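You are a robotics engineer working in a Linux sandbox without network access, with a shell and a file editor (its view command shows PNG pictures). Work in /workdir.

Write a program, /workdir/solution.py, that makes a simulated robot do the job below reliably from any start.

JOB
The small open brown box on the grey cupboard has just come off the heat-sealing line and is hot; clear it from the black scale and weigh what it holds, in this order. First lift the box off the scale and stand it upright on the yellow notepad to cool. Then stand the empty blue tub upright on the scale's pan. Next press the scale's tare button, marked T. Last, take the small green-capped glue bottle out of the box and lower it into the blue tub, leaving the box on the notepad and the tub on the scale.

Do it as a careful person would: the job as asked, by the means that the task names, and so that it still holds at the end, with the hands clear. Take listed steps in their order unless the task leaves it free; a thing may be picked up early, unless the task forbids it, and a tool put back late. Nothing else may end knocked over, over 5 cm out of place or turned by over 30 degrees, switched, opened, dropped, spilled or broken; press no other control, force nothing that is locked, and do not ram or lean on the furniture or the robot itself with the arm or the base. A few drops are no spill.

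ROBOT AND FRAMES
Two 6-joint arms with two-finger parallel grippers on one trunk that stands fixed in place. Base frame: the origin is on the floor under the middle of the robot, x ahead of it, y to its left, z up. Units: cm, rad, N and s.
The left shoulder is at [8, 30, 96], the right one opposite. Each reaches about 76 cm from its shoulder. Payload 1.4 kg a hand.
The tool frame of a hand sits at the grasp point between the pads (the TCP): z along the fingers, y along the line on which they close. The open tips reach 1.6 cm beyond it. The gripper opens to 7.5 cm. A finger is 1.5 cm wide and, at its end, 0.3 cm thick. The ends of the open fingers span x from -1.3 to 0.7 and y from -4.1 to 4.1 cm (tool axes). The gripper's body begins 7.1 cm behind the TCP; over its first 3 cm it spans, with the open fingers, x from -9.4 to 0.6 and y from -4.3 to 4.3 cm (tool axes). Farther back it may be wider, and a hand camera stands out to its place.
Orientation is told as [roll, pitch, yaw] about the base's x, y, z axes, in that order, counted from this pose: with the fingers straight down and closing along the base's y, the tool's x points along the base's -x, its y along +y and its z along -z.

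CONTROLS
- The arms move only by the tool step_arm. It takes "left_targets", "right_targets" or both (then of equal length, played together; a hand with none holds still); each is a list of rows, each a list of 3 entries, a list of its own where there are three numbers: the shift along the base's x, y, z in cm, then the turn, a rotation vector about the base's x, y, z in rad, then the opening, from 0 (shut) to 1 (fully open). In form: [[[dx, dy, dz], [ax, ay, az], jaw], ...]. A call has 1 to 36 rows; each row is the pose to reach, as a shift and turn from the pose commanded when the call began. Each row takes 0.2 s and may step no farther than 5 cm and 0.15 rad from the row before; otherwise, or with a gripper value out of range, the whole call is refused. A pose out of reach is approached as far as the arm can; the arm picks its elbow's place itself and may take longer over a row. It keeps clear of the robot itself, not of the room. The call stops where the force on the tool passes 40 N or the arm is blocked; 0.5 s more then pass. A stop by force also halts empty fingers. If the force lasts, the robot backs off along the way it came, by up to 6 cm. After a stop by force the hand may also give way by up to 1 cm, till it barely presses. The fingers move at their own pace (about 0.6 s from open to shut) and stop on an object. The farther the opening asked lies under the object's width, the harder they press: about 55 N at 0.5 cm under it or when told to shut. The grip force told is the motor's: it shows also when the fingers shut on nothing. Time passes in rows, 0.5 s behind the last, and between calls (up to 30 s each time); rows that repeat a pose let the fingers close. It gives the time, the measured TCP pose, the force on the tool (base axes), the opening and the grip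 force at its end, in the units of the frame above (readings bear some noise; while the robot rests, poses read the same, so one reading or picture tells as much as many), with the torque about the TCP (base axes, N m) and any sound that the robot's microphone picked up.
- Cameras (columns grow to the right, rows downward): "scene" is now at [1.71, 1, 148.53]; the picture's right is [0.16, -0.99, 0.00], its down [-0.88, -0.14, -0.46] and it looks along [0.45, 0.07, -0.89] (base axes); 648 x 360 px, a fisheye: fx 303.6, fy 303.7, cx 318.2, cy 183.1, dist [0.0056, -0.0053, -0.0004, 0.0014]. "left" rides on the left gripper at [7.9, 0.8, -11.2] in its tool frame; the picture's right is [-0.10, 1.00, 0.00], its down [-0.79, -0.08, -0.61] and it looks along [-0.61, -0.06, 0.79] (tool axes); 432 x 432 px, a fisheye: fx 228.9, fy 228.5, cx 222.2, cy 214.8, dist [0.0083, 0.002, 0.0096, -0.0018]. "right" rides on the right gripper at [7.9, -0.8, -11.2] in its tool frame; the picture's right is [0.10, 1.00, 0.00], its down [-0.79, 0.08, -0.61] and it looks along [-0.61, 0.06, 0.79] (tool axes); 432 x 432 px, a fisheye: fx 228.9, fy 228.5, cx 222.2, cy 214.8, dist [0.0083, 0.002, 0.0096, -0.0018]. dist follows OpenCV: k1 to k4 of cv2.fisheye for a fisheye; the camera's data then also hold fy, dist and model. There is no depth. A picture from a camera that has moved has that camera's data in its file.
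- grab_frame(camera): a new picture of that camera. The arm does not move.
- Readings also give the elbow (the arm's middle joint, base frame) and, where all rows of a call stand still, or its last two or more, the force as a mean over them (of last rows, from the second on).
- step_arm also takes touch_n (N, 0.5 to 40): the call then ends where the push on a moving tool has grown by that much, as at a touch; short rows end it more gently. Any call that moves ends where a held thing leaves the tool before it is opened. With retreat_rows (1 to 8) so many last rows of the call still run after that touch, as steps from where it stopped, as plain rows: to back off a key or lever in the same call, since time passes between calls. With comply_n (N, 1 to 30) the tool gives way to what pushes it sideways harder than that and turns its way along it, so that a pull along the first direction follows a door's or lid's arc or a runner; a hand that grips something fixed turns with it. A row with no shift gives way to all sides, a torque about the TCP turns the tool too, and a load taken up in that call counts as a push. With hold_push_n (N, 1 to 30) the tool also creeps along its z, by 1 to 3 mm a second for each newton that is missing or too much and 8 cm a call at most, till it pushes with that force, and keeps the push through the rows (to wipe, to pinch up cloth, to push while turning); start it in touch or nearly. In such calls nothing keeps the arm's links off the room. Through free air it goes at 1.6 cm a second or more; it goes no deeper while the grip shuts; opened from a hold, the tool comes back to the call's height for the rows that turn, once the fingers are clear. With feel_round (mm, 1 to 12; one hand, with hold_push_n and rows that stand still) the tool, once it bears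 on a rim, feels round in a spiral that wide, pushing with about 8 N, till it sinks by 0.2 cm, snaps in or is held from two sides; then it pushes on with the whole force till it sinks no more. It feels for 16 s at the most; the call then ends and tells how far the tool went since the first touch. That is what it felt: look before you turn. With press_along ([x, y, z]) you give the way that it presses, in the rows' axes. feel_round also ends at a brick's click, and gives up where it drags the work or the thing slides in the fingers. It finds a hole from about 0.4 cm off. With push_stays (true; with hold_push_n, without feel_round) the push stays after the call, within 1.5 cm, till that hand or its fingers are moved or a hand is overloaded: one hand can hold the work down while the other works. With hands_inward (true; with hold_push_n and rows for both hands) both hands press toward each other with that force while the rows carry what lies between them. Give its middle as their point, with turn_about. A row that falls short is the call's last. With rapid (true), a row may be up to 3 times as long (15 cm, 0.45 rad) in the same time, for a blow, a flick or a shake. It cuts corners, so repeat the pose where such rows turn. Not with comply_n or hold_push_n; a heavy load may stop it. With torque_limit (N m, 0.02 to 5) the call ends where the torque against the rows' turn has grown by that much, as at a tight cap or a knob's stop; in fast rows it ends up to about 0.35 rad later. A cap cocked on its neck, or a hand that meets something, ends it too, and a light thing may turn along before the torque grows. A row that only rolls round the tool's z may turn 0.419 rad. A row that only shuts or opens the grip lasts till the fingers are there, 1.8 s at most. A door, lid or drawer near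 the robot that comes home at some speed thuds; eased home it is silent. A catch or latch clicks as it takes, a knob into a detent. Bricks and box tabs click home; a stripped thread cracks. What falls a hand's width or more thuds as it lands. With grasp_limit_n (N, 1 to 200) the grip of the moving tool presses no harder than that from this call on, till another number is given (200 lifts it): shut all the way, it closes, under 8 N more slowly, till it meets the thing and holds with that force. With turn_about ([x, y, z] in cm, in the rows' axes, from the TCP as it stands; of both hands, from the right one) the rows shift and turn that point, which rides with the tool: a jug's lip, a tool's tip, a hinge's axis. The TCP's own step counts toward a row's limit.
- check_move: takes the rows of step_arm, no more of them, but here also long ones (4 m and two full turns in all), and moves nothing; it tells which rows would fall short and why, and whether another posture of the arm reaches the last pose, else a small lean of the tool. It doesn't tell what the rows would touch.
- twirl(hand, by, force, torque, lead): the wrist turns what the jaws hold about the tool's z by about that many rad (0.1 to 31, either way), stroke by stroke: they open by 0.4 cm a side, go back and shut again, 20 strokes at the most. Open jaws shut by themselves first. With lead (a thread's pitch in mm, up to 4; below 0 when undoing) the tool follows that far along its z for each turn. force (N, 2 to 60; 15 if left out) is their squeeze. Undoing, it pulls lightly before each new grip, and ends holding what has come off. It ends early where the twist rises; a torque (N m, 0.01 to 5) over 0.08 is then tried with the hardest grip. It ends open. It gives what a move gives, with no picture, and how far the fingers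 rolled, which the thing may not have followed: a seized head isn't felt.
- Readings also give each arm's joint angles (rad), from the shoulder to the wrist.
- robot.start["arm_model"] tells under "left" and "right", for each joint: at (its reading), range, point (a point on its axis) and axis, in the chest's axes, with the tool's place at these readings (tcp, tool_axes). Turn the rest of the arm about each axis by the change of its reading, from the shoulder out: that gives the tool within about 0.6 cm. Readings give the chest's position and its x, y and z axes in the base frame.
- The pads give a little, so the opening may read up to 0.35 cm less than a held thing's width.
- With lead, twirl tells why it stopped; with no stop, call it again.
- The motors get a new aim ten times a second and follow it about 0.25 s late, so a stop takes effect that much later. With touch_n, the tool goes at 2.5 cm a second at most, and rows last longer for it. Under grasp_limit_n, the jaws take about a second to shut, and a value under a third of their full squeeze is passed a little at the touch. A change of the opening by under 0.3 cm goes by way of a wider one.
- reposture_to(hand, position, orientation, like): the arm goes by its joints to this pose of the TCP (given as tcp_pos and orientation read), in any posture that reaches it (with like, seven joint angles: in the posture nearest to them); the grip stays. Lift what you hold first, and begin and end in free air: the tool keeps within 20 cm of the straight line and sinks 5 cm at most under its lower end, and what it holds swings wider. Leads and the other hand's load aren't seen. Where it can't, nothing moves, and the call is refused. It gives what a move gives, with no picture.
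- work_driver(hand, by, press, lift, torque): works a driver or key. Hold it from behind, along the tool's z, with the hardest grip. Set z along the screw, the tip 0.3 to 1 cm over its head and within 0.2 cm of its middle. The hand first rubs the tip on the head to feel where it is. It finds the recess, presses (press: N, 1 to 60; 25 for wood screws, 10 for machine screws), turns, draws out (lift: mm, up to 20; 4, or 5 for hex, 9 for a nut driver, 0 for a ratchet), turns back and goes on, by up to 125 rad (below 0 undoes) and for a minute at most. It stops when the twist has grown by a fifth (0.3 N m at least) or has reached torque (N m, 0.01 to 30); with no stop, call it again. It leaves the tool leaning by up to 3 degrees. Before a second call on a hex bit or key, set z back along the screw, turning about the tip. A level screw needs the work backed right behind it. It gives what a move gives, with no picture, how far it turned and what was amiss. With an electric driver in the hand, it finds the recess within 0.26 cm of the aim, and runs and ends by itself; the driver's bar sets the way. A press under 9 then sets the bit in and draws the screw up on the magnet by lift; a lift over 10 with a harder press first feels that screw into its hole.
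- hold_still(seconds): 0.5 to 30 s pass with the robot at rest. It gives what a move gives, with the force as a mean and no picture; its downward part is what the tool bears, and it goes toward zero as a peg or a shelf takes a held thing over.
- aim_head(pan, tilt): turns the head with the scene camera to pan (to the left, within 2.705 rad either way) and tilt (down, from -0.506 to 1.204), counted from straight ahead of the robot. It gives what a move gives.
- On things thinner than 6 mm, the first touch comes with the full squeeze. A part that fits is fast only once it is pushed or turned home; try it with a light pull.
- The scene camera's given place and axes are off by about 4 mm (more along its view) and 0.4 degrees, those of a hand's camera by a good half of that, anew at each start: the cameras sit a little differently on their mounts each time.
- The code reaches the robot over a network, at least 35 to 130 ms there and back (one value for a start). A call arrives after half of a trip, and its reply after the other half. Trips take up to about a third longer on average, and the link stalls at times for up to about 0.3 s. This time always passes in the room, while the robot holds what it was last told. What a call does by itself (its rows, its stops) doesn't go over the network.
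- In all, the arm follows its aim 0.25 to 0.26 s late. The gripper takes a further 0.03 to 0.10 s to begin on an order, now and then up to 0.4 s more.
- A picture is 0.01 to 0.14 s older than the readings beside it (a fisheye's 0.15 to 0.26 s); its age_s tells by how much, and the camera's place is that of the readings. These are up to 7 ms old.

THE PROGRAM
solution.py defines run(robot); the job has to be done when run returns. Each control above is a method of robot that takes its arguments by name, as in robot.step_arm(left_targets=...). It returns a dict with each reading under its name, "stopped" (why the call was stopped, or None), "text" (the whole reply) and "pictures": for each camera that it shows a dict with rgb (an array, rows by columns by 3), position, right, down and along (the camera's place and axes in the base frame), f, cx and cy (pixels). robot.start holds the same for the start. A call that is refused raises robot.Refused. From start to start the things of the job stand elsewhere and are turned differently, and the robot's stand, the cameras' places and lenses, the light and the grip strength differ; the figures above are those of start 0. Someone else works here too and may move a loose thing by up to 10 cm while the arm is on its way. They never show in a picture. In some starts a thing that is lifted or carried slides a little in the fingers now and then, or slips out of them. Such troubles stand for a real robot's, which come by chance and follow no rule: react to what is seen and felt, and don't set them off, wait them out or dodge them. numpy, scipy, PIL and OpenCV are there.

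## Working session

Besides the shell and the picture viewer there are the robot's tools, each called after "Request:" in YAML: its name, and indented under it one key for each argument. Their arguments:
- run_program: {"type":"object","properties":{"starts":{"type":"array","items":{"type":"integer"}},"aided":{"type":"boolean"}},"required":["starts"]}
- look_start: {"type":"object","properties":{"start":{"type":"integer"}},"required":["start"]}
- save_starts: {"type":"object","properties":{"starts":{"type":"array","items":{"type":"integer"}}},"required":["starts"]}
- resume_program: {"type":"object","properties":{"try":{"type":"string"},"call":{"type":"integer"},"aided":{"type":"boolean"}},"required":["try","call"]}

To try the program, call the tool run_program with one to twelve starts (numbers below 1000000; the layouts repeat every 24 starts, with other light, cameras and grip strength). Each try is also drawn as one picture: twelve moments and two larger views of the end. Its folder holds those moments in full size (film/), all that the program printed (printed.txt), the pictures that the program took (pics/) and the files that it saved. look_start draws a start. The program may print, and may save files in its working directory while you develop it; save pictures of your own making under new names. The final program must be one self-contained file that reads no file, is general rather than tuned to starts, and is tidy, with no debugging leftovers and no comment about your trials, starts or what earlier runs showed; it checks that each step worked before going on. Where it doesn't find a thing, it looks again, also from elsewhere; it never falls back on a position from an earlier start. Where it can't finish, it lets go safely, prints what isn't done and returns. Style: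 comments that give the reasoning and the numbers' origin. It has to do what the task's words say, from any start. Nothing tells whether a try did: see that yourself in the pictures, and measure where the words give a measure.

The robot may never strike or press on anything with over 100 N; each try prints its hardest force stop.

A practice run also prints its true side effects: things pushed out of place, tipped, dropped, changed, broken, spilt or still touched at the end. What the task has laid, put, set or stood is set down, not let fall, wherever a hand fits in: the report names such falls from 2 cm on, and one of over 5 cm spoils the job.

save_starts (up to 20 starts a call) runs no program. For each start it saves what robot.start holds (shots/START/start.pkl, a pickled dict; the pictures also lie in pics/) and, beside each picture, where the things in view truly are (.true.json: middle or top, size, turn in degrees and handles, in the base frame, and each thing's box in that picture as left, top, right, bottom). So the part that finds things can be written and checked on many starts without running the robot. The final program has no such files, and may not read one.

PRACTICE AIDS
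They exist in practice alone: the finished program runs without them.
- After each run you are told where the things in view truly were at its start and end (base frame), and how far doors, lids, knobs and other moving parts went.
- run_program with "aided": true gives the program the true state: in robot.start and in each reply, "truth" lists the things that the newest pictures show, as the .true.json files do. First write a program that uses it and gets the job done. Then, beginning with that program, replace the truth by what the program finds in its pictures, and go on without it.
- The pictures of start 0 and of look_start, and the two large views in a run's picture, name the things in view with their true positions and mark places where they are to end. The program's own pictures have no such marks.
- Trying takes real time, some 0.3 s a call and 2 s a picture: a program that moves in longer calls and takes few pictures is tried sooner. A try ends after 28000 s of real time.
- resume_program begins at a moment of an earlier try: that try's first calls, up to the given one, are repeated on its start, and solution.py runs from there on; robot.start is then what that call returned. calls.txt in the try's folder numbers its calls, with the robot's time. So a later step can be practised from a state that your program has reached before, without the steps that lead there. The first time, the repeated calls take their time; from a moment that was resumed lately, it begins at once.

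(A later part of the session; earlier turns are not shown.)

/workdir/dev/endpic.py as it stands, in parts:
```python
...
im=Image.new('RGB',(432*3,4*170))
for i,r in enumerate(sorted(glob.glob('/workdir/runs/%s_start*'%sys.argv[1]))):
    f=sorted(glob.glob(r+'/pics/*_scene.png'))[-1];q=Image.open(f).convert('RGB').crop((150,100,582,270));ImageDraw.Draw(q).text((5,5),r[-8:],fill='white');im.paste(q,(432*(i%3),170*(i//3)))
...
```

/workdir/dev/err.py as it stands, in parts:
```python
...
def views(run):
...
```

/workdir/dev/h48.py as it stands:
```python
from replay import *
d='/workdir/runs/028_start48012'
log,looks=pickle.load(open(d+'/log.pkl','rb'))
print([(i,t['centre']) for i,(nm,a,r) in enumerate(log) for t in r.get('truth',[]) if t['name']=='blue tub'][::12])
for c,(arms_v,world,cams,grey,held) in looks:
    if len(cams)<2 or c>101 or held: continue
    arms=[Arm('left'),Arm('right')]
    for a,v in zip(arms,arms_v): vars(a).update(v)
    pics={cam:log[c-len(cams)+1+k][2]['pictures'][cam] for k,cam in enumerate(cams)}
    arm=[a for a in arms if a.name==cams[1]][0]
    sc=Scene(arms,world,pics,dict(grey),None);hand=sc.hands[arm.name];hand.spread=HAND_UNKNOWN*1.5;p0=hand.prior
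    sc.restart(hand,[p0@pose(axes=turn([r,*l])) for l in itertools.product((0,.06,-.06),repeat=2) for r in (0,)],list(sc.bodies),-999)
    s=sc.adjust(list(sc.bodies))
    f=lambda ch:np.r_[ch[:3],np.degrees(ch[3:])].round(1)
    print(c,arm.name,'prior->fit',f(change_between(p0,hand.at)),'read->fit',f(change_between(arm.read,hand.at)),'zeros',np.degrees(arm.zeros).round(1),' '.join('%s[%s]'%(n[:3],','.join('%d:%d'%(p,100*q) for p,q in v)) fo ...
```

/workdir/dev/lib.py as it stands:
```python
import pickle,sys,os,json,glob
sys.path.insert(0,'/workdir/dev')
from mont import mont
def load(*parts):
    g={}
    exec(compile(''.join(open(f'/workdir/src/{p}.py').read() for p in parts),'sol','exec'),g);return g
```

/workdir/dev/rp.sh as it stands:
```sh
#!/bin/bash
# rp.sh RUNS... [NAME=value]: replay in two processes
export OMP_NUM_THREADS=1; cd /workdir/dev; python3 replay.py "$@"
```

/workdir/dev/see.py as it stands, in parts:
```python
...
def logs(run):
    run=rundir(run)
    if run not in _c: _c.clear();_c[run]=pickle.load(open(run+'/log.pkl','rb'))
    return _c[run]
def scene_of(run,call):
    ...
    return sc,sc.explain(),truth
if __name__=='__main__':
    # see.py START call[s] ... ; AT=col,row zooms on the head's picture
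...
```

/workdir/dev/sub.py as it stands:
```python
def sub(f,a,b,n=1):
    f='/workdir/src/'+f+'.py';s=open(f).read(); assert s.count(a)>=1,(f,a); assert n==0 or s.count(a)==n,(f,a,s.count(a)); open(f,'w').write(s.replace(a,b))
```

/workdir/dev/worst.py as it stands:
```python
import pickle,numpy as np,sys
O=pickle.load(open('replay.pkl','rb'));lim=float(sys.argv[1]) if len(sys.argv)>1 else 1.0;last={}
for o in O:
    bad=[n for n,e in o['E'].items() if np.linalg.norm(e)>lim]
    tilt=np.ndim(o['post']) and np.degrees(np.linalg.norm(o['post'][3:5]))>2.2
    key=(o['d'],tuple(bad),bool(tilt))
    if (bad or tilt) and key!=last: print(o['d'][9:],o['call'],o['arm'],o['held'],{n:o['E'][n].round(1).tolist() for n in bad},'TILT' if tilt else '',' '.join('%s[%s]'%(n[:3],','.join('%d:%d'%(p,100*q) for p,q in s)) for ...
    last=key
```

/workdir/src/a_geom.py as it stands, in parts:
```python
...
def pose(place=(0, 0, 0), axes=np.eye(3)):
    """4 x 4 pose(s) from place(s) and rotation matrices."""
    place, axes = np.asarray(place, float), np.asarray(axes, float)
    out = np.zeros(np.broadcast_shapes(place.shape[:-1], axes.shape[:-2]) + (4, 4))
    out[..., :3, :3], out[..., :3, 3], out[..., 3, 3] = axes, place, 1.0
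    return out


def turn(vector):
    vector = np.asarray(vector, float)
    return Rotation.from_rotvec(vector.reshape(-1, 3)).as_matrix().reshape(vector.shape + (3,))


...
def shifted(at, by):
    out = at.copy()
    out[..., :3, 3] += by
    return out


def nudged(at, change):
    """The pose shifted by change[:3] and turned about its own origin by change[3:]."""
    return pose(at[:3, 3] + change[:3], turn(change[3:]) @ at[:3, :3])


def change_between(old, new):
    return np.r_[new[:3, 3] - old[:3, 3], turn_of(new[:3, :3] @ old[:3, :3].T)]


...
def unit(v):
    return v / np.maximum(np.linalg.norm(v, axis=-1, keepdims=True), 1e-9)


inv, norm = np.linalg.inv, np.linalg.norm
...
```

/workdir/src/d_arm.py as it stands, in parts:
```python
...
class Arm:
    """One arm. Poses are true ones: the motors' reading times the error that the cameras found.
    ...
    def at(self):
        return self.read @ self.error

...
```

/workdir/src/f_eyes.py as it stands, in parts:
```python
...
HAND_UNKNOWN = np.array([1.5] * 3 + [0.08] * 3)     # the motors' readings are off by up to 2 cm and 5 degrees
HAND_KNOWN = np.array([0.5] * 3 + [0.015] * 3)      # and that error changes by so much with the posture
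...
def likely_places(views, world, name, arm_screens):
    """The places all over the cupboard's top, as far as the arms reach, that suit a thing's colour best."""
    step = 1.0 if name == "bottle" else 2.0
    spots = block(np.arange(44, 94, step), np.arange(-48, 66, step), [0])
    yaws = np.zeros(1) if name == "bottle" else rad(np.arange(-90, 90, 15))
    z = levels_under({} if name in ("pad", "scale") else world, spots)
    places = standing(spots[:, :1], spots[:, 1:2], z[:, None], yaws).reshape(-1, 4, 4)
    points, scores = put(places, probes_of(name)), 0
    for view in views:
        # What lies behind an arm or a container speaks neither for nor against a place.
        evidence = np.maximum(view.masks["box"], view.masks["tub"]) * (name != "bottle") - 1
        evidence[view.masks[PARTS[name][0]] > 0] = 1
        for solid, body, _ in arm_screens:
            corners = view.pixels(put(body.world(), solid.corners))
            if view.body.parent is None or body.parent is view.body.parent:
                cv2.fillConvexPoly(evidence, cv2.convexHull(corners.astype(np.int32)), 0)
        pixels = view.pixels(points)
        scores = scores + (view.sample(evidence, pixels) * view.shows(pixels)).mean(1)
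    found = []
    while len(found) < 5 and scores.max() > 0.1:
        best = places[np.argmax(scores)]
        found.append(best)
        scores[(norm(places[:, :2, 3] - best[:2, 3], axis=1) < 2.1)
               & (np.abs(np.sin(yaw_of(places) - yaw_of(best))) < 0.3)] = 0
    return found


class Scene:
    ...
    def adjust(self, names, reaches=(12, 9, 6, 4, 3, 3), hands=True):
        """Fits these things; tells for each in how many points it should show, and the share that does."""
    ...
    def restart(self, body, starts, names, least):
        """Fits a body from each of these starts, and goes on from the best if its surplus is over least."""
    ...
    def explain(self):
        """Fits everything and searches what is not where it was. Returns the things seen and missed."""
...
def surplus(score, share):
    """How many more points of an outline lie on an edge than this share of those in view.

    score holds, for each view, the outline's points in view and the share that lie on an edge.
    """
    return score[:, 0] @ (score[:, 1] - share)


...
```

```bash
cd /workdir/dev; export OMP_NUM_THREADS=1; python3 h48.py; cat sub.py; cat > h49.py <<'E'
from replay import *
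d='/workdir/runs/028_start48012'
log,looks=pickle.load(open(d+'/log.pkl','rb'))
f=lambda ch:np.r_[ch[:3],np.degrees(ch[3:])].round(1)
for c,(arms_v,world,cams,grey,held) in looks:
    if len(cams)<2 or c>101: continue
    arms=[Arm('left'),Arm('right')]
    for a,v in zip(arms,arms_v): vars(a).update(v)
    a=[a for a in arms if a.name==cams[1]][0]
    print(c,a.name,a.read[:3,3].round(1),'error',f(change_between(a.read,a.at())),'rest',f(change_between(a.at()@inv(a.rest),a.at())),'zeros',np.degrees(a.zeros).round(1))
E
python3 h49.py
```

```text
[(0, [72.9, 43.4, 86.4]), (12, [72.9, 43.4, 86.4]), (24, [72.9, 43.4, 86.4]), (36, [72.9, 43.4, 86.4]), (48, [72.9, 43.4, 86.4]), (60, [72.9, 43.4, 86.4]), (72, [72.9, 43.4, 86.4]), (84, [72.9, 43.4, 86.4]), (96, [76.2, 51.8, 86.4]), (108, [76.2, 51.8, 86.4]), (120, [76.2, 51.8, 86.4]), (132, [76.2, 51.8, 86.4]), (144, [76.2, 51.8, 86.4]), (156, [76.2, 51.8, 86.4])]
12 left prior->fit [ 0.3 -1.4 -1.6 -3.1  5.2  1.7] read->fit [ 0.3 -1.4 -1.6 -3.1  5.2  1.7] zeros [0. 0. 0. 0. 0. 0.] sca[45:97,60:98] pad[115:99,93:98] box[38:92,80:95] tub[16:100,88:100] bot[23:100,20:90]
19 right prior->fit [ 0.4 -0.9  0.1 -0.   0.3 -2.3] read->fit [ 0.4 -0.9  0.1 -0.   0.3 -2.3] zeros [0. 0. 0. 0. 0. 0.] sca[41:97,53:100] pad[0:0,104:95] box[38:92,73:98] tub[53:100,44:100] bot[23:100,17:94]
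26 left prior->fit [ 0.5  1.6  0.8  1.4  1.2 -0.2] read->fit [ 0.9  0.1 -1.8 -0.3  5.6  1.1] zeros [-0.4  3.  -0.5  1.5  1.  -3.3] sca[32:100,69:100] pad[115:99,83:97] box[0:0,141:100] tub[0:0,73:100] bot[0:0,47:97]
31 left prior->fit [ 0.8  0.1 -0.3  0.3  0.5  0.1] read->fit [ 1.8  0.  -2.4  0.   5.6  0.5] zeros [ 0.2  3.8 -2.4  3.4  1.  -2.3] sca[14:100,35:100] pad[114:100,59:100] box[0:0,139:97] tub[4:100,39:92] bot[0:0,0:0]
36 left prior->fit [ 0.  -0.2  0.   0.1  0.  -0.1] read->fit [ 1.7 -0.2 -2.4  0.   5.5  0.3] zeros [ 0.6  4.6 -4.1  4.6  1.2 -2. ] sca[12:100,44:100] pad[114:100,63:100] box[0:0,160:98] tub[19:89,38:94] bot[0:0,0:0]
44 left prior->fit [ 0.1 -0.   0.2 -0.1  0.1  0.1] read->fit [ 1.7 -0.1 -2.4 -0.1  5.7  0.5] zeros [ 0.7  5.1 -5.1  5.2  1.2 -1.9] sca[11:100,54:100] pad[114:100,54:100] box[0:0,212:99] tub[24:95,5:100] bot[0:0,0:0]
87 left prior->fit [ 0.3 -3.4 -0.2 -0.7 -0.8  0. ] read->fit [ 0.8 -1.5 -2.2 -4.2  4.6  1.4] zeros [ 0.8  5.6 -6.3  6.2  1.3 -1.9] sca[66:93,9:100] pad[92:98,0:0] box[48:95,0:0] tub[32:100,156:99] bot[23:100,0:0]
91 left prior->fit [ 1.5 -1.9 -1.6  2.1 -7.9  4.1] read->fit [ 1.5 -0.4 -4.2 -2.2 -2.6  4.7] zeros [ 0.8  5.6 -6.3  6.2  1.3 -1.9] sca[66:93,0:0] pad[92:98,0:0] box[48:93,0:0] bot[23:100,0:0] tub[28:0,203:12]
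101 left prior->fit [ 1.1 -3.2 -0.2 -0.3 -0.4  0.5] read->fit [ 1.  -1.6 -2.6 -4.8  4.3  1.2] zeros [ 1.   5.5 -6.4  6.4  1.4 -1.9] sca[66:95,0:0] pad[92:98,0:0] box[48:93,0:0] bot[23:100,0:0] tub[26:100,156:100]
def sub(f,a,b,n=1):
    f='/workdir/src/'+f+'.py';s=open(f).read(); assert s.count(a)>=1,(f,a); assert n==0 or s.count(a)==n,(f,a,s.count(a)); open(f,'w').write(s.replace(a,b))
12 left [ 45.   30.3 107.6] error [-0.  0.  0. -0.  0. -0.] rest [0. 0. 0. 0. 0. 0.] zeros [0. 0. 0. 0. 0. 0.]
19 right [ 44.9  -0.  107.4] error [ 0.  0.  0.  0. -0.  0.] rest [0. 0. 0. 0. 0. 0.] zeros [0. 0. 0. 0. 0. 0.]
26 left [ 56.3  14.7 105.8] error [ 0.5 -1.5 -2.5 -1.7  4.4  1.2] rest [ 0.3 -0.6  0.3  0.   0.3  0.4] zeros [-0.4  3.  -0.5  1.5  1.  -3.3]
31 left [ 59.8  12.4 102.6] error [ 0.9 -0.1 -2.1 -0.3  5.1  0.4] rest [0.2 0.4 0.8 0.3 0.6 0.4] zeros [ 0.2  3.8 -2.4  3.4  1.  -2.3]
36 left [ 60.3  12.4 100.6] error [ 1.7  0.  -2.5 -0.   5.5  0.5] rest [0.5 0.3 0.3 0.2 0.6 0.3] zeros [ 0.6  4.6 -4.1  4.6  1.2 -2. ]
44 left [62.4 12.5 97.4] error [ 1.6 -0.1 -2.7 -0.1  5.5  0.3] rest [0.3 0.1 0.2 0.2 0.5 0.1] zeros [ 0.7  5.1 -5.1  5.2  1.2 -1.9]
50 left [62.2 12.6 98.6] error [ 1.6 -0.1 -2.4 -0.2  5.7  0.6] rest [0.3 0.  0.3 0.  0.5 0.2] zeros [ 0.8  5.3 -5.8  5.8  1.3 -1.9]
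58 left [ 59.1 -15.2  98.5] error [ 1.1 -0.1 -3.6  2.4  6.2  0.4] rest [ 0.2 -0.2  0.1  0.5  0.3  0.1] zeros [ 0.8  5.6 -6.3  6.2  1.3 -1.9]
63 left [ 58.4 -15.6  98.2] error [ 1.9  0.6 -2.9  2.4  6.   0.8] rest [1.  0.5 0.8 0.5 0.2 0.5] zeros [ 0.8  5.6 -6.3  6.2  1.3 -1.9]
87 left [ 63.6  44.  100.3] error [ 0.5  1.9 -2.  -3.4  5.4  1.4] rest [-0.1  1.3  0.6  0.   0.7  0.5] zeros [ 0.8  5.6 -6.3  6.2  1.3 -1.9]
91 left [69.  45.4 97.2] error [ 0.   1.5 -2.7 -4.   5.5  0.8] rest [-0.7  0.8  0.5 -0.6  0.8  0.2] zeros [ 0.8  5.6 -6.3  6.2  1.3 -1.9]
101 left [ 66.3  51.7 102. ] error [-0.1  1.5 -2.4 -4.4  4.7  0.7] rest [-0.6  0.6  0.6 -0.4  0.3  0.1] zeros [ 1.   5.5 -6.4  6.4  1.4 -1.9]
```

```bash
cd /workdir/dev; export OMP_NUM_THREADS=1; python3 - <<'E'
from sub import sub
sub('f_eyes','''            scores = self.adjust(names, (4, 3), hands=body in self.hands.values())
            total = sum(surplus(score, 0.6) for score in scores.values())
            if total > least:
                best, least = body.at, total
        body.prior = best
''','''            total = merit(self.adjust(names, (4, 3), hands=body in self.hands.values()))
            if total > least:
                best, least = body.at, total
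        body.prior = best

    def find_hand(self, least):
        """Seeks the hand that took the picture, when it may be farther off than a plain fit reaches."""
        hand, leans = self.views[1].body.parent, itertools.product((0, 0.06, -0.06), repeat=2)
        spread, hand.spread = hand.spread, HAND_UNKNOWN
        self.restart(hand, [hand.prior @ pose(axes=turn([0, *lean])) for lean in leans], list(self.bodies), least)
        hand.spread = spread
''')
sub('f_eyes','''        for hand in self.hands.values():
            if hand.spread[0] > HAND_KNOWN[0]:
                leans = itertools.product((0, 0.06, -0.06), repeat=2)
                self.restart(hand, [hand.prior @ pose(axes=turn([0, *lean])) for lean in leans], list(self.bodies), 0)
        scores = self.adjust(list(self.bodies))
''','''        if any(hand.spread[0] > HAND_KNOWN[0] for hand in self.hands.values()):
            self.find_hand(0)
        scores = self.adjust(list(self.bodies))
        # After a long swing even a known hand can be 3 cm off. Its picture then lacks things that
        # the head's picture confirms; another place for the hand counts if it makes up for that.
        lacking = sum(max(-surplus(score[1:], 0.8), 0) for name, score in scores.items()
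                      if name not in self.carried and seen(score[:1]))
        if lacking > 12:
            self.find_hand(merit(scores) + lacking)
            scores = self.adjust(list(self.bodies))
''')
sub('f_eyes','''def seen(score):''','''def merit(scores):
    return sum(surplus(score, 0.6) for score in scores.values())


def seen(score):''')
sub('f_eyes','''goes on from the best if its surplus is over least''','''goes on from the best if its merit is over least''')
E
python3 see.py 48012 87 91 101 111 | cut -c1-600
cat > pert.py <<'E'
"""pert.py RUNS: the first looks after a long swing, with the hand's prior put off"""
from see import *
import sys,multiprocessing as mp
MAG=float(os.environ.get('MAG',3.5))
def one(d):
    log,looks=logs(d);rng=np.random.default_rng(abs(hash(d[-3:]))%1000*0+int(d.split('start')[1]));out=[];last={}
    for c,(av,world,cams,grey,held) in looks:
        if len(cams)<2: continue
        a=av[cams[1]=='right'];p=a['read'][:3,3];far=cams[1] in last and norm(p-last[cams[1]])>14;last[cams[1]]=p
        if not far or len(a['evidence'])<=6: continue
        sc=scene_of(d,c)[0];sc.explain();ref=sc.views[1].body.parent.at;W=sc.world();S=sc.scores
        sc=scene_of(d,c)[0];hand=sc.views[1].body.parent
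        v=unit(rng.normal(size=3)*[1,1.5,.6])*MAG
        hand.prior=hand.at=nudged(ref,np.r_[v,rng.normal(size=3)*.012])
        res=sc.explain();e=change_between(ref,hand.at);W2=sc.world()
        mv={n:round(norm((W2[n]-W[n])[:3,3]),1) for n in W if norm((W2[n]-W[n])[:3,3])>1}
        out.append((d[-8:],c,held and held[1],v.round(1),round(norm(e[:3]),1),round(np.degrees(norm(e[3:])),1),mv,res[1],' '.join('%s[%s]'%(n[:3],','.join('%d:%d'%(p,100*q) for p,q in s)) for n,s in sc.scores.items())))
    return out
if __name__=='__main__':
    ds=sorted(sum([glob.glob('/workdir/runs/%s_start*'%r) for r in sys.argv[1:]],[]))
    with mp.Pool(2) as p: O=sum(p.map(one,ds,1),[])
    bad=[o for o in O if o[4]>1 or o[6] or o[7]]
    print(len(O),'bad',len(bad))
    for o in bad: print(*o)
E
time python3 pert.py 022
```

```text
87 ({'bottle', 'box', 'scale', 'pad', 'tub'}, set()) {'scale': ([63.6, 16.3, 82.0], [[66.0, 0.94], [9.0, 1.0]]), 'pad': ([66.9, -19.4, 82.0], [[92.0, 0.99], [0.0, 0.0]]), 'box': ([63.7, -13.6, 82.8], [[48.0, 0.96], [0.0, 0.0]]), 'tub': ([73.4, 42.2, 82.0], [[32.0, 1.0], [156.0, 0.99]]), 'bottle': ([63.9, -13.6, 83.1], [[23.0, 1.0], [0.0, 0.0]])}
91 ({'bottle', 'box', 'scale', 'pad', 'tub'}, set()) {'scale': ([63.6, 16.3, 82.0], [[66.0, 0.94], [0.0, 0.0]]), 'pad': ([66.9, -19.4, 82.0], [[92.0, 0.99], [0.0, 0.0]]), 'box': ([63.7, -13.6, 82.8], [[48.0, 0.94], [0.0, 0.0]]), 'bottle': ([63.9, -13.6, 83.1], [[23.0, 1.0], [0.0, 0.0]]), 'tub': ([75.6, 53.4, 82.0], [[4.0, 0.5], [170.0, 0.99]])}
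101 ({'bottle', 'box', 'scale', 'pad', 'tub'}, set()) {'scale': ([63.6, 16.3, 82.0], [[66.0, 0.95], [0.0, 0.0]]), 'pad': ([66.9, -19.4, 82.0], [[92.0, 0.99], [0.0, 0.0]]), 'box': ([63.7, -13.6, 82.8], [[48.0, 0.94], [0.0, 0.0]]), 'bottle': ([64.0, -13.6, 83.1], [[23.0, 1.0], [0.0, 0.0]]), 'tub': ([76.6, 50.5, 82.0], [[25.0, 1.0], [156.0, 1.0]])}
111 ({'bottle', 'box', 'scale', 'pad', 'tub'}, set()) {'scale': ([63.6, 16.3, 82.0], [[66.0, 0.94], [0.0, 0.0]]), 'pad': ([66.9, -19.4, 82.0], [[92.0, 0.99], [0.0, 0.0]]), 'box': ([63.7, -13.6, 82.8], [[48.0, 0.94], [0.0, 0.0]]), 'bottle': ([64.0, -13.6, 83.1], [[23.0, 1.0], [0.0, 0.0]]), 'tub': ([76.6, 50.5, 82.0], [[25.0, 1.0], [157.0, 1.0]])}
91 bad 19
start315 222 tub [-0.  -3.  -1.9] 3.3 1.8 {'tub': np.float64(3.2)} set() sca[0:0,34:5] pad[96:100,20:0] box[44:97,89:0] tub[0:0,242:82] bot[22:100,0:0]
start400 56 box [ 0.7 -3.2 -1.1] 1.5 2.3 {'box': np.float64(1.4), 'bottle': np.float64(1.5)} set() sca[84:100,0:0] pad[74:95,81:96] box[42:100,174:100] tub[55:100,0:0] bot[11:100,0:0]
start401 55 box [1.5 3.1 0.5] 3.5 1.1 {'box': np.float64(3.5), 'bottle': np.float64(3.5)} set() sca[5:100,0:0] pad[72:100,0:0] box[0:0,114:96] tub[37:100,0:0] bot[0:0,0:0]
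start401 205 None [ 0.8 -3.4 -0. ] 1.1 3.8 {} set() sca[82:100,10:100] pad[82:100,0:0] box[37:97,0:0] tub[0:0,139:88] bot[16:75,0:0]
start401 242 tub [2.9 1.7 0.9] 2.9 0.8 {'tub': np.float64(2.9)} set() sca[56:96,78:82] pad[82:98,26:57] box[37:100,0:0] bot[16:81,0:0] tub[20:55,150:92]
start402 112 box [ 1.8  2.9 -1. ] 3.4 0.3 {'box': np.float64(3.4), 'bottle': np.float64(3.4)} set() sca[83:100,0:0] pad[49:97,70:64] box[17:0,123:100] tub[48:100,0:0] bot[5:0,0:0]
start403 57 box [-3.5  0.1  0.2] 3.5 1.7 {'box': np.float64(3.6), 'bottle': np.float64(3.6)} set() sca[5:100,0:0] pad[55:100,24:70] box[5:0,220:96] tub[37:97,0:0] bot[0:0,0:0]
start403 112 tub [ 3.2 -0.4 -1.3] 3.2 1.4 {'tub': np.float64(3.1)} set() sca[6:100,61:93] pad[100:99,13:69] box[51:100,0:0] tub[0:0,246:74] bot[25:100,0:0]
start404 57 box [ 0.5  3.2 -1.4] 3.3 0.9 {'box': np.float64(3.4), 'bottle': np.float64(3.4)} set() sca[0:0,0:0] pad[51:90,61:40] box[34:35,196:98] tub[52:100,0:0] bot[0:0,0:0]
start404 108 tub [-0.4  3.1 -1.6] 3.2 0.8 {'tub': np.float64(3.2)} set() sca[58:100,6:0] pad[95:96,7:0] box[42:100,0:0] tub[36:50,187:99] bot[22:100,0:0]
start404 193 bottle [ 0.  -3.5  0.3] 2.7 2.3 {'bottle': np.float64(2.5)} set() sca[55:100,0:0] pad[95:97,55:83] box[43:100,22:90] tub[31:100,77:27] bot[7:0,125:96]
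start405 55 box [-2.7 -0.6  2.1] 3.4 1.4 {'box': np.float64(3.6), 'bottle': np.float64(3.6)} set() sca[0:0,33:60] pad[47:100,47:100] box[7:0,130:99] tub[34:100,0:0] bot[0:0,0:0]
start405 108 tub [2.4 2.5 0. ] 2.7 1.0 {'tub': np.float64(2.8)} set() sca[43:100,45:100] pad[92:97,0:0] box[33:100,9:100] tub[24:75,188:95] bot[23:95,0:0]
start406 55 box [ 3.1  1.3 -1. ] 2.5 0.9 {'box': np.float64(2.5), 'bottle': np.float64(2.2)} set() sca[83:97,0:0] pad[54:100,75:94] box[45:51,140:99] tub[51:100,0:0] bot[11:100,0:0]
start408 58 box [-2.5  1.3 -2. ] 3.6 1.2 {'box': np.float64(3.8), 'bottle': np.float64(3.8)} set() sca[17:100,0:0] pad[28:92,7:0] box[13:30,224:99] tub[45:100,0:0] bot[0:0,0:0]
start408 116 tub [ 2.2  2.7 -0.5] 3.2 0.4 {'tub': np.float64(3.3)} set() sca[33:100,0:0] pad[98:98,0:0] box[50:100,0:0] tub[30:76,158:96] bot[24:95,0:0]
start409 259 bottle [ 3.4  0.7 -0.5] 3.2 0.9 {'bottle': np.float64(3.1)} set() sca[47:100,0:0] pad[0:0,0:0] box[14:100,0:0] tub[22:100,59:62] bot[0:0,155:94]
start410 54 box [-1.9 -0.7  2.9] 3.3 0.7 {'box': np.float64(3.4), 'bottle': np.float64(3.4)} set() sca[0:0,12:0] pad[77:100,46:76] box[33:84,116:100] tub[39:100,0:0] bot[0:0,0:0]
start410 109 tub [ 0.8 -3.  -1.7] 3.1 1.5 {'tub': np.float64(3.2)} set() sca[5:100,20:0] pad[100:100,55:21] box[40:100,71:46] tub[0:0,194:89] bot[23:100,0:0]
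real	3m43.995s
user	6m56.559s
sys	0m0.934s
```

```bash
cd /workdir/dev; export OMP_NUM_THREADS=1; python3 - <<'E'
from sub import sub
sub('f_eyes','''        """Seeks the hand that took the picture, when it may be farther off than a plain fit reaches."""
        hand, leans = self.views[1].body.parent, itertools.product((0, 0.06, -0.06), repeat=2)
        spread, hand.spread = hand.spread, HAND_UNKNOWN
        self.restart(hand, [hand.prior @ pose(axes=turn([0, *lean])) for lean in leans], list(self.bodies), least)
        hand.spread = spread
''','''        """Seeks the hand that took the picture, when it may be farther off than a plain fit reaches."""
        hand, ways = self.views[1].body.parent, np.array(list(itertools.product((0, 1, -1), repeat=2)))
        starts = ([hand.prior @ pose(axes=turn([0, *lean])) for lean in 0.06 * ways]
                  + [shifted(hand.prior, [*shift, 0]) for shift in 2.5 * ways[1:]])
        spread, hand.spread = hand.spread, HAND_UNKNOWN
        self.restart(hand, starts, list(self.bodies), least)
        hand.spread = spread
''')
sub('f_eyes','''        # After a long swing even a known hand can be 3 cm off. Its picture then lacks things that
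        # the head's picture confirms; another place for the hand counts if it makes up for that.
        lacking = sum(max(-surplus(score[1:], 0.8), 0) for name, score in scores.items()
                      if name not in self.carried and seen(score[:1]))
        if lacking > 12:
            self.find_hand(merit(scores) + lacking)
            scores = self.adjust(list(self.bodies))
''','')
sub('f_eyes','''        # From low down the glossy''','''        # After a long swing even a known hand can be 3 cm off. One picture then lacks much of what
        # the other confirms; another place for the hand counts if it makes up for that.
        lacking = sum(score[:, 0] @ np.maximum(0.8 - score[:, 1], 0) for score in scores.values()
                      if seen(score[:1]) or seen(score[1:]))
        if len(self.views) > 1 and lacking > 8:
            self.find_hand(merit(scores) + lacking)
            scores = self.adjust(list(self.bodies))
        # From low down the glossy''')
E
time python3 pert.py 022
```

```text
91 bad 15
start315 222 tub [-0.  -3.  -1.9] 3.3 1.8 {'tub': np.float64(3.2)} set() sca[0:0,34:5] pad[96:100,20:0] box[44:97,89:0] tub[0:0,242:82] bot[22:100,0:0]
start400 56 box [ 0.7 -3.2 -1.1] 1.5 2.3 {'box': np.float64(1.4), 'bottle': np.float64(1.5)} set() sca[84:100,0:0] pad[74:95,81:96] box[42:100,174:100] tub[55:100,0:0] bot[11:100,0:0]
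start401 55 box [1.5 3.1 0.5] 3.5 1.1 {'box': np.float64(3.5), 'bottle': np.float64(3.5)} set() sca[5:100,0:0] pad[72:100,0:0] box[0:0,114:96] tub[37:100,0:0] bot[0:0,0:0]
start401 205 None [ 0.8 -3.4 -0. ] 1.1 3.9 {} set() sca[82:100,10:100] pad[82:100,0:0] box[37:97,0:0] tub[0:0,139:88] bot[16:75,0:0]
start401 242 tub [2.9 1.7 0.9] 2.9 0.8 {'tub': np.float64(2.9)} set() sca[56:96,78:82] pad[82:98,26:57] box[37:100,0:0] bot[16:81,0:0] tub[20:55,150:92]
start403 57 box [-3.5  0.1  0.2] 3.5 1.7 {'box': np.float64(3.6), 'bottle': np.float64(3.6)} set() sca[5:100,0:0] pad[55:100,24:70] box[5:0,220:96] tub[37:97,0:0] bot[0:0,0:0]
start403 112 tub [ 3.2 -0.4 -1.3] 3.2 1.4 {'tub': np.float64(3.1)} set() sca[6:100,61:93] pad[100:99,13:69] box[51:100,0:0] tub[0:0,246:74] bot[25:100,0:0]
start404 57 box [ 0.5  3.2 -1.4] 3.3 0.9 {'box': np.float64(3.4), 'bottle': np.float64(3.4)} set() sca[0:0,0:0] pad[51:90,61:40] box[34:35,196:98] tub[52:100,0:0] bot[0:0,0:0]
start404 108 tub [-0.4  3.1 -1.6] 3.2 0.8 {'tub': np.float64(3.2)} set() sca[58:100,6:0] pad[95:96,7:0] box[42:100,0:0] tub[36:50,187:99] bot[22:100,0:0]
start404 193 bottle [ 0.  -3.5  0.3] 2.7 2.3 {'bottle': np.float64(2.5)} set() sca[55:100,0:0] pad[95:97,55:83] box[43:100,22:90] tub[31:100,77:27] bot[7:0,125:96]
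start405 55 box [-2.7 -0.6  2.1] 1.5 0.6 {'box': np.float64(1.5), 'bottle': np.float64(1.5)} set() sca[0:0,21:100] pad[50:98,59:100] box[0:0,130:99] tub[34:100,0:0] bot[0:0,0:0]
start405 108 tub [2.4 2.5 0. ] 2.7 1.0 {'tub': np.float64(2.8)} set() sca[43:100,45:100] pad[92:97,0:0] box[33:100,9:100] tub[24:75,188:95] bot[23:95,0:0]
start408 116 tub [ 2.2  2.7 -0.5] 3.2 0.4 {'tub': np.float64(3.3)} set() sca[33:100,0:0] pad[98:98,0:0] box[50:100,0:0] tub[30:76,158:96] bot[24:95,0:0]
start410 54 box [-1.9 -0.7  2.9] 3.3 0.7 {'box': np.float64(3.4), 'bottle': np.float64(3.4)} set() sca[0:0,12:0] pad[77:100,46:76] box[33:84,116:100] tub[39:100,0:0] bot[0:0,0:0]
start410 109 tub [ 0.8 -3.  -1.7] 3.1 1.5 {'tub': np.float64(3.2)} set() sca[5:100,20:0] pad[100:100,55:21] box[40:100,71:46] tub[0:0,194:89] bot[23:100,0:0]
real	9m0.325s
user	17m2.227s
sys	0m0.917s
```

```bash
cd /workdir/dev; export OMP_NUM_THREADS=1; cat > h50.py <<'E'
from see import *
import time
F=lambda S:' '.join('%s[%s]'%(n[:3],','.join('%d:%d'%(p,100*q) for p,q in s)) for n,s in S.items())
for st,c,v in [(315,222,[0,-3,-1.9]),(404,57,[.5,3.2,-1.4]),(404,193,[0,-3.5,.3]),(410,109,[.8,-3,-1.7]),(403,57,[-3.5,.1,.2]),(401,242,[2.9,1.7,.9])]:
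    d=glob.glob('/workdir/runs/022_start%d'%st)[0]
    sc=scene_of(d,c)[0];sc.explain();ref=sc.views[1].body.parent.at;print(st,c,'ref',round(merit(sc.scores)),F(sc.scores))
    sc=scene_of(d,c)[0];hand=sc.views[1].body.parent;hand.prior=hand.at=shifted(ref,v)
    S=sc.adjust(list(sc.bodies));lack=sum(score[:, 0] @ np.maximum(0.8 - score[:, 1], 0) for score in S.values() if seen(score[:1]) or seen(score[1:]))
    print('   off',round(merit(S)),'lack',round(lack),F(S));t=time.time()
    sc.find_hand(-999);S=sc.adjust(list(sc.bodies));print('   best',round(merit(S)),F(S),change_between(ref,hand.at).round(2),round(time.time()-t))
E
python3 h50.py
```

```text
315 222 ref 141 sca[0:0,40:100] pad[96:100,55:18] box[44:97,77:98] tub[0:0,242:82] bot[22:100,0:0]
   off 32 lack 90 sca[0:0,33:0] pad[96:100,21:0] box[44:97,91:0] tub[0:0,242:82] bot[22:100,0:0]
   best 143 sca[0:0,41:100] pad[96:100,55:18] box[44:97,77:100] tub[0:0,242:82] bot[22:100,0:0] [-0.02 -0.    0.05  0.    0.   -0.  ] 10
404 57 ref 150 sca[0:0,0:0] pad[45:100,53:98] box[34:100,197:99] tub[52:100,0:0] bot[0:0,0:0]
   off 95 lack 37 sca[0:0,0:0] pad[51:90,61:44] box[35:37,196:98] tub[52:100,0:0] bot[0:0,0:0]
   best 150 sca[0:0,0:0] pad[43:100,53:100] box[34:97,197:99] tub[52:100,0:0] bot[0:0,0:0] [ 0.01  0.15 -0.22 -0.02 -0.    0.  ] 9
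404 193 ref 196 sca[53:100,0:0] pad[95:96,51:98] box[43:100,19:100] tub[37:100,83:100] bot[11:72,128:96]
   off 125 lack 46 sca[55:100,0:0] pad[95:97,55:85] box[43:100,21:90] tub[32:100,78:28] bot[7:0,125:96]
   best 196 sca[53:100,0:0] pad[95:96,51:98] box[43:100,19:100] tub[37:100,83:100] bot[11:72,128:96] [-0.04 -0.04  0.    0.   -0.   -0.  ] 11
410 109 ref 162 sca[4:100,54:100] pad[100:100,49:46] box[41:97,65:96] tub[0:0,194:89] bot[23:100,0:0]
   off 76 lack 59 sca[5:100,22:0] pad[99:100,56:17] box[40:97,71:46] tub[0:0,194:89] bot[23:100,0:0]
   best 163 sca[4:100,54:100] pad[100:100,49:46] box[41:97,64:98] tub[0:0,194:89] bot[23:100,0:0] [-0.05  0.05 -0.09 -0.    0.    0.  ] 9
403 57 ref 159 sca[5:100,0:0] pad[67:100,87:98] box[6:100,220:96] tub[37:97,0:0] bot[0:0,0:0]
   off 120 lack 4 sca[5:100,0:0] pad[53:100,22:86] box[5:0,220:96] tub[37:97,0:0] bot[0:0,0:0]
   best 160 sca[5:100,0:0] pad[67:100,87:100] box[6:100,220:96] tub[37:97,0:0] bot[0:0,0:0] [ 0.11 -0.03 -0.02 -0.    0.01  0.  ] 8
401 242 ref 165 sca[53:100,79:100] pad[82:100,17:88] box[37:100,0:0] bot[16:81,0:0] tub[20:100,150:92]
   off 135 lack 11 sca[56:96,79:83] pad[82:98,24:62] box[37:100,0:0] bot[16:81,0:0] tub[21:47,150:92]
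   best 167 sca[53:100,79:100] pad[82:100,18:100] box[37:100,0:0] bot[16:81,0:0] tub[21:100,150:92] [ 0.03  0.14 -0.06 -0.01 -0.    0.01] 11
```

```bash
cd /workdir/dev; export OMP_NUM_THREADS=1; sed -n '/def restart/,/def take_along/p' ../src/f_eyes.py; cat > h51.py <<'E'
from see import *
import time
F=lambda S:' '.join('%s[%s]'%(n[:3],','.join('%d:%d'%(p,100*q) for p,q in s)) for n,s in S.items())
for st,c,v in [(315,222,[0,-3,-1.9]),(404,57,[.5,3.2,-1.4])]:
    d=glob.glob('/workdir/runs/022_start%d'%st)[0]
    sc=scene_of(d,c)[0];sc.explain();ref=sc.views[1].body.parent.at;print(st,c,'ref',round(merit(sc.scores)),F(sc.scores))
    sc=scene_of(d,c)[0];hand=sc.views[1].body.parent;hand.prior=hand.at=shifted(ref,v)
    fh=sc.find_hand
    def f(least): print('find_hand',least);fh(least)
    sc.find_hand=f
    sc.explain();S=sc.scores;print('   best',round(merit(S)),F(S),change_between(ref,hand.at).round(2))
E
python3 h51.py
```

```text
    def restart(self, body, starts, names, least):
        """Fits a body from each of these starts, and goes on from the best if its merit is over least."""
        best = body.prior
        for body.prior in starts:
            self.adjust(names, (25, 20, 16, 12, 9, 6, 4, 3), hands=body in self.hands.values())
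            body.prior = body.at
            total = merit(self.adjust(names, (4, 3), hands=body in self.hands.values()))
            if total > least:
                best, least = body.at, total
        body.prior = best

    def find_hand(self, least):
        """Seeks the hand that took the picture, when it may be farther off than a plain fit reaches."""
        hand, ways = self.views[1].body.parent, np.array(list(itertools.product((0, 1, -1), repeat=2)))
        starts = ([hand.prior @ pose(axes=turn([0, *lean])) for lean in 0.06 * ways]
                  + [shifted(hand.prior, [*shift, 0]) for shift in 2.5 * ways[1:]])
        spread, hand.spread = hand.spread, HAND_UNKNOWN
        self.restart(hand, starts, list(self.bodies), least)
        hand.spread = spread

    def explain(self):
        """Fits everything and searches what is not where it was. Returns the things seen and missed."""
        for name in THINGS:
            if name not in self.bodies:
                self.search(name, 0.65)
        if "bottle" not in self.bodies and "box" in self.bodies:        # the task says that it is in there
            self.bodies["bottle"] = at_rest(self.world(), "bottle", self.bodies["box"].at)
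        if any(hand.spread[0] > HAND_KNOWN[0] for hand in self.hands.values()):
            self.find_hand(0)
        scores = self.adjust(list(self.bodies))
        for name in self.carried[:1]:
            # It may have sunk in the fingers or swung about the pinch. Only a much better fit counts,
            # since a sliver of outline suits almost any pose.
            if surplus(scores[name], 0.7) < 0:
                body, slides = self.bodies[name], itertools.product((0, 0.15, -0.15, 0.3, -0.3, 0.5, -0.5), (0, 0.7))
                starts = [pose(-sunk * body.tail[:3, 2], turn([0, swing, 0])) for swing, sunk in slides]
                self.restart(body, starts, [name], max(surplus(scores[name], 0.6), 0) + 15)
                scores = self.adjust(list(self.bodies))
        # After a long swing even a known hand can be 3 cm off. One picture then lacks much of what
        # the other confirms; another place for the hand counts if it makes up for that.
        lacking = sum(score[:, 0] @ np.maximum(0.8 - score[:, 1], 0) for score in scores.values()
                      if seen(score[:1]) or seen(score[1:]))
        if len(self.views) > 1 and lacking > 8:
            self.find_hand(merit(scores) + lacking)
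            scores = self.adjust(list(self.bodies))
        # From low down the glossy scale mirrors the window, so only the head's view can speak against it.
        against = {name: scores[name][:1 if name == "scale" else 2] for name in THINGS
                   if name in scores and name not in self.carried}
        doubted, missed = [name for name in against if surplus(against[name], 0.7) < -3], set()
        if doubted:
            self.adjust([name for name in scores if name not in doubted])
            for name in doubted:
                before = self.bodies[name].at = self.bodies[name].prior
                if self.search(name, 0.82 if len(self.views) > 1 else 0.7):
                    self.take_along(name, before)
                elif amiss(against[name]) and not (name == "bottle" and self.search_tipped()):
                    missed.add(name)
            scores.update(self.adjust([name for name in scores if name not in missed]))
        self.scores = scores
        return {name for name in scores if seen(scores[name])} - missed, missed

    def take_along(self, name, before):
315 222 ref 141 sca[0:0,40:100] pad[96:100,55:18] box[44:97,77:98] tub[0:0,242:82] bot[22:100,0:0]
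find_hand 121.20000000000002
   best 32 sca[0:0,33:0] pad[96:100,21:0] box[44:97,91:0] tub[0:0,242:82] bot[22:100,0:0] [ 0.  -3.  -1.9  0.   0.   0. ]
404 57 ref 150 sca[0:0,0:0] pad[45:100,53:98] box[34:100,197:99] tub[52:100,0:0] bot[0:0,0:0]
find_hand 131.8
   best 110 sca[0:0,0:0] pad[33:63,59:94] box[35:34,197:98] tub[52:100,0:0] bot[0:0,0:0] [-0.23  2.84 -1.74 -0.    0.01 -0.  ]
```

```bash
cd /workdir/dev; export OMP_NUM_THREADS=1; cat > h52.py <<'E'
from see import *
for st,c,v in [(315,222,[0,-3,-1.9]),(404,57,[.5,3.2,-1.4]),(404,193,[0,-3.5,.3])]:
    d=glob.glob('/workdir/runs/022_start%d'%st)[0]
    sc=scene_of(d,c)[0];sc.explain();ref=sc.views[1].body.parent.at
    sc=scene_of(d,c)[0];hand=sc.views[1].body.parent;p0=shifted(ref,v);names=list(sc.bodies);hand.spread=HAND_UNKNOWN
    ways=np.array(list(itertools.product((0, 1, -1), repeat=2)))
    starts = ([p0 @ pose(axes=turn([0, *lean])) for lean in 0.06 * ways]+ [shifted(p0, [*shift, 0]) for shift in 2.5 * ways[1:]])
    for R1,R2 in [((25, 20, 16, 12, 9, 6, 4, 3),(4,3)),((25,25,20,16),(12,9,6,4,3,3))]:
        out=[]
        for hand.prior in starts:
            sc.adjust(names,R1);hand.prior=hand.at;t=merit(sc.adjust(names,R2));out.append('%d/%.1f'%(t,norm(change_between(ref,hand.at)[:3])))
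        print(st,c,*out)
E
python3 h52.py; grep -n "def shifted" -A4 ../src/a_geom.py
```

```text
315 222 40/2.8 72/0.1 72/0.0 72/0.1 72/0.0 72/0.0 72/0.0 42/2.8 72/0.0 73/0.1 -57/5.8 43/4.1 72/0.0 13/4.9 73/0.1 73/0.1 73/0.1
315 222 142/0.1 142/0.1 142/0.1 140/0.1 142/0.1 142/0.1 142/0.1 142/0.1 141/0.1 142/0.1 16/5.8 141/0.0 142/0.1 85/5.1 141/0.1 142/0.1 83/8.1
404 57 76/0.4 76/0.4 76/0.4 76/0.4 76/0.4 76/0.4 75/0.4 76/0.4 76/0.4 76/0.4 76/0.4 76/0.5 76/0.5 75/0.5 76/0.4 76/0.4 76/0.4
404 57 150/0.1 151/0.1 151/0.1 150/0.1 150/0.1 150/0.1 151/0.1 151/0.1 151/0.1 151/0.1 151/0.1 149/0.2 150/0.1 151/0.1 151/0.1 150/0.2 151/0.1
404 193 153/0.1 153/0.1 153/0.1 153/0.1 153/0.1 153/0.1 153/0.1 153/0.1 153/0.1 153/0.1 153/0.1 153/0.1 153/0.1 153/0.1 153/0.1 153/0.1 42/5.7
404 193 196/0.1 195/0.1 195/0.1 196/0.1 195/0.1 195/0.1 196/0.1 195/0.1 195/0.1 195/0.1 196/0.1 195/0.1 195/0.1 196/0.1 196/0.1 195/0.1 70/10.2
51:def shifted(at, by):
52-    out = at.copy()
53-    out[..., :3, 3] += by
54-    return out
55-
```

```bash
cd /workdir/dev; export OMP_NUM_THREADS=1; python3 - <<'E'
from sub import sub
sub('f_eyes','''        hand, ways = self.views[1].body.parent, np.array(list(itertools.product((0, 1, -1), repeat=2)))
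        starts = ([hand.prior @ pose(axes=turn([0, *lean])) for lean in 0.06 * ways]
                  + [shifted(hand.prior, [*shift, 0]) for shift in 2.5 * ways[1:]])
        spread, hand.spread = hand.spread, HAND_UNKNOWN
        self.restart(hand, starts, list(self.bodies), least)
''','''        hand, leans = self.views[1].body.parent, itertools.product((0, 0.06, -0.06), repeat=2)
        spread, hand.spread = hand.spread, HAND_UNKNOWN
        self.restart(hand, [hand.prior @ pose(axes=turn([0, *lean])) for lean in leans], list(self.bodies), least)
''')
sub('f_eyes','''        best = body.prior
        for body.prior in starts:
            self.adjust(names, (25, 20, 16, 12, 9, 6, 4, 3), hands=body in self.hands.values())
            body.prior = body.at
            total = merit(self.adjust(names, (4, 3), hands=body in self.hands.values()))
''','''        best, hands = body.prior, body in self.hands.values()
        for body.prior in starts:
            self.adjust(names, (25, 25, 20, 16, 12, 9), hands)
            body.prior = body.at
            total = merit(self.adjust(names, hands=hands))
''')
E
time python3 pert.py 022
```

```text
91 bad 11
start400 56 box [ 0.7 -3.2 -1.1] 1.5 2.3 {'box': np.float64(1.4), 'bottle': np.float64(1.5)} set() sca[84:100,0:0] pad[74:95,81:96] box[42:100,174:100] tub[55:100,0:0] bot[11:100,0:0]
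start401 55 box [1.5 3.1 0.5] 3.5 1.1 {'box': np.float64(3.5), 'bottle': np.float64(3.5)} set() sca[5:100,0:0] pad[72:100,0:0] box[0:0,114:96] tub[37:100,0:0] bot[0:0,0:0]
start401 205 None [ 0.8 -3.4 -0. ] 1.1 3.9 {} set() sca[82:100,11:100] pad[82:100,0:0] box[37:97,0:0] tub[0:0,139:89] bot[16:75,0:0]
start402 255 bottle [ 1.2 -3.3  0.5] 3.5 1.1 {'bottle': np.float64(3.3)} set() sca[48:100,0:0] pad[0:0,0:0] box[0:0,0:0] tub[40:100,58:24] bot[0:0,157:70]
start403 57 box [-3.5  0.1  0.2] 3.5 1.7 {'box': np.float64(3.6), 'bottle': np.float64(3.6)} set() sca[5:100,0:0] pad[55:100,24:70] box[5:0,220:96] tub[37:97,0:0] bot[0:0,0:0]
start403 112 tub [ 3.2 -0.4 -1.3] 3.2 1.4 {'tub': np.float64(3.1)} set() sca[6:100,61:93] pad[100:99,13:69] box[51:100,0:0] tub[0:0,246:74] bot[25:100,0:0]
start405 55 box [-2.7 -0.6  2.1] 1.5 0.6 {'box': np.float64(1.5), 'bottle': np.float64(1.5)} set() sca[0:0,20:100] pad[50:98,59:100] box[0:0,130:99] tub[34:100,0:0] bot[0:0,0:0]
start405 108 tub [2.4 2.5 0. ] 2.7 1.0 {'tub': np.float64(2.8)} set() sca[43:100,45:100] pad[92:97,0:0] box[33:100,9:100] tub[24:75,188:95] bot[23:95,0:0]
start408 58 box [-2.5  1.3 -2. ] 1.6 5.0 {} set() sca[17:100,0:0] pad[36:91,47:93] box[5:100,223:99] tub[45:100,0:0] bot[0:0,0:0]
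start408 116 tub [ 2.2  2.7 -0.5] 3.2 0.4 {'tub': np.float64(3.3)} set() sca[33:100,0:0] pad[98:98,0:0] box[50:100,0:0] tub[30:76,158:96] bot[24:95,0:0]
start410 54 box [-1.9 -0.7  2.9] 3.3 0.7 {'box': np.float64(3.4), 'bottle': np.float64(3.4)} set() sca[0:0,12:0] pad[77:100,46:76] box[33:84,116:100] tub[39:100,0:0] bot[0:0,0:0]
real	5m50.460s
user	11m1.582s
sys	0m0.952s
```

```bash
cd /workdir/dev; export OMP_NUM_THREADS=1; cp replay.pkl replay_base.pkl; time ./rp.sh 022 023
```

```text
Still running in the background as job /tmp/bash_jobs.1000/eb17782d23bf (pid 10784).
```

```bash
cat /tmp/bash_jobs.1000/eb17782d23bf/std*; cd /workdir/dev; python3 worst.py 0.9 | cut -c1-220 | head -40
```

```text
real	11m21.998s
user	21m45.972s
sys	0m2.579s
The bottle has slipped out of the fingers.
looks 899
box rest [0.27 0.58 0.95 1.02] held [0.29 0.57 0.69 1.19]
tub rest [0.2  0.36 0.47 7.26] held [0.29 0.51 0.57 0.76]
pad rest [0.32 0.61 0.76 1.32] held 
scale rest [0.13 0.3  0.39 0.61] held 
bottle rest [0.24 0.54 0.71 1.12] held [0.24 0.52 0.64 0.94]
box-bottle [0.15 0.28 0.45 0.57]
held-support [0.29 0.54 0.71 1.28]
lean err [0.31 0.83 1.17 1.73]
prior tilt 
post tilt 
missed [('418', 83, 'tub'), ('419', 299, 'tub')]
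unseen in survey [('401', 334, 'bottle')]
bottle lean err [0.42 1.65 3.12 7.44]
hand-view share {'box': [0.85, 0.95, 0.97, 0.98], 'tub': [0.73, 0.87, 0.94, 0.98], 'pad': [0.62, 0.78, 0.91, 0.98], 'scale': [0.82, 0.93, 0.98, 1.0], 'bottle': [0.75, 0.83, 0.91, 0.96]}
401 119 right box {'bottle': [-0.1, 1.8, 0.6]}  sca[82:100,0:0] pad[64:100,71:100] box[17:94,137:98] tub[37:100,0:0] bot[7:0,0:0]
412 140 None None {'box': [-0.6, 0.7, -0.0]}  sca[57:96] pad[88:97] box[40:97] tub[61:98] bot[22:100]
412 168 None None {'box': [-0.7, 0.7, -0.0]}  sca[57:98] pad[88:95] box[39:97] tub[61:98] bot[22:100]
413 7 None None {'pad': [-0.8, -0.7, -0.0]}  sca[64:98] pad[115:78] box[39:94] tub[54:94] bot[23:100]
413 62 left box {'box': [-0.7, -0.7, 0.0], 'pad': [-0.7, -1.1, -0.0], 'bottle': [-0.5, -0.9, 0.1]}  sca[15:100,0:0] pad[39:100,60:96] box[0:0,241:97] bot[0:0,0:0] tub[54:87,0:0]
413 81 None None {'box': [-0.4, -0.9, 0.0], 'bottle': [-0.6, -0.9, 0.1]}  sca[81:100] pad[92:75] box[38:100] bot[24:100] tub[54:100]
413 86 left None {'box': [-0.4, -0.9, 0.0]}  sca[81:100,10:70] pad[92:71,0:0] box[38:100,0:0] bot[24:100,0:0] tub[34:88,167:95]
413 116 left tub {'box': [-0.4, -0.9, 0.0], 'bottle': [-0.6, -0.9, 0.1]}  sca[49:100,67:100] pad[91:74,0:0] box[38:100,0:0] bot[24:100,0:0] tub[39:100,190:98]
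413 176 left None {'box': [-0.5, -0.8, -0.0], 'pad': [-0.4, -0.8, -0.0], 'bottle': [-0.5, -0.9, 0.1]}  sca[0:0,6:66] box[25:100,135:99] bot[11:100,45:97] tub[0:0,0:0] pad[53:100,117:100]
413 212 left bottle {'box': [-0.5, -0.8, -0.0], 'pad': [-0.6, -0.9, -0.0]}  sca[56:100,0:0] box[36:100,27:96] bot[13:84,142:95] tub[33:100,87:100] pad[93:79,45:95]
418 83 left None {'tub': [0.0, -7.3, 0.0]}  sca[85:100,0:0] pad[80:96,0:0] box[35:100,0:0] tub[11:0,108:0] bot[22:95,0:0]
419 57 left box {'box': [0.8, 0.1, 0.9], 'bottle': [0.7, -0.0, 0.9]}  sca[0:0,37:37] pad[53:92,43:100] box[28:75,121:99] tub[50:90,0:0] bot[0:0,0:0]
421 81 None None {'box': [-0.7, 0.6, -0.0]}  sca[85:98] pad[90:100] box[45:97] tub[48:100] bot[21:100]
421 165 None None {'box': [-0.7, 0.6, -0.0]}  sca[60:98] pad[90:100] box[44:97] tub[52:98] bot[21:100]
421 222 None None {'box': [-0.7, 0.6, -0.0]}  sca[60:96] pad[90:100] box[45:97] tub[48:97] bot[28:96]
```

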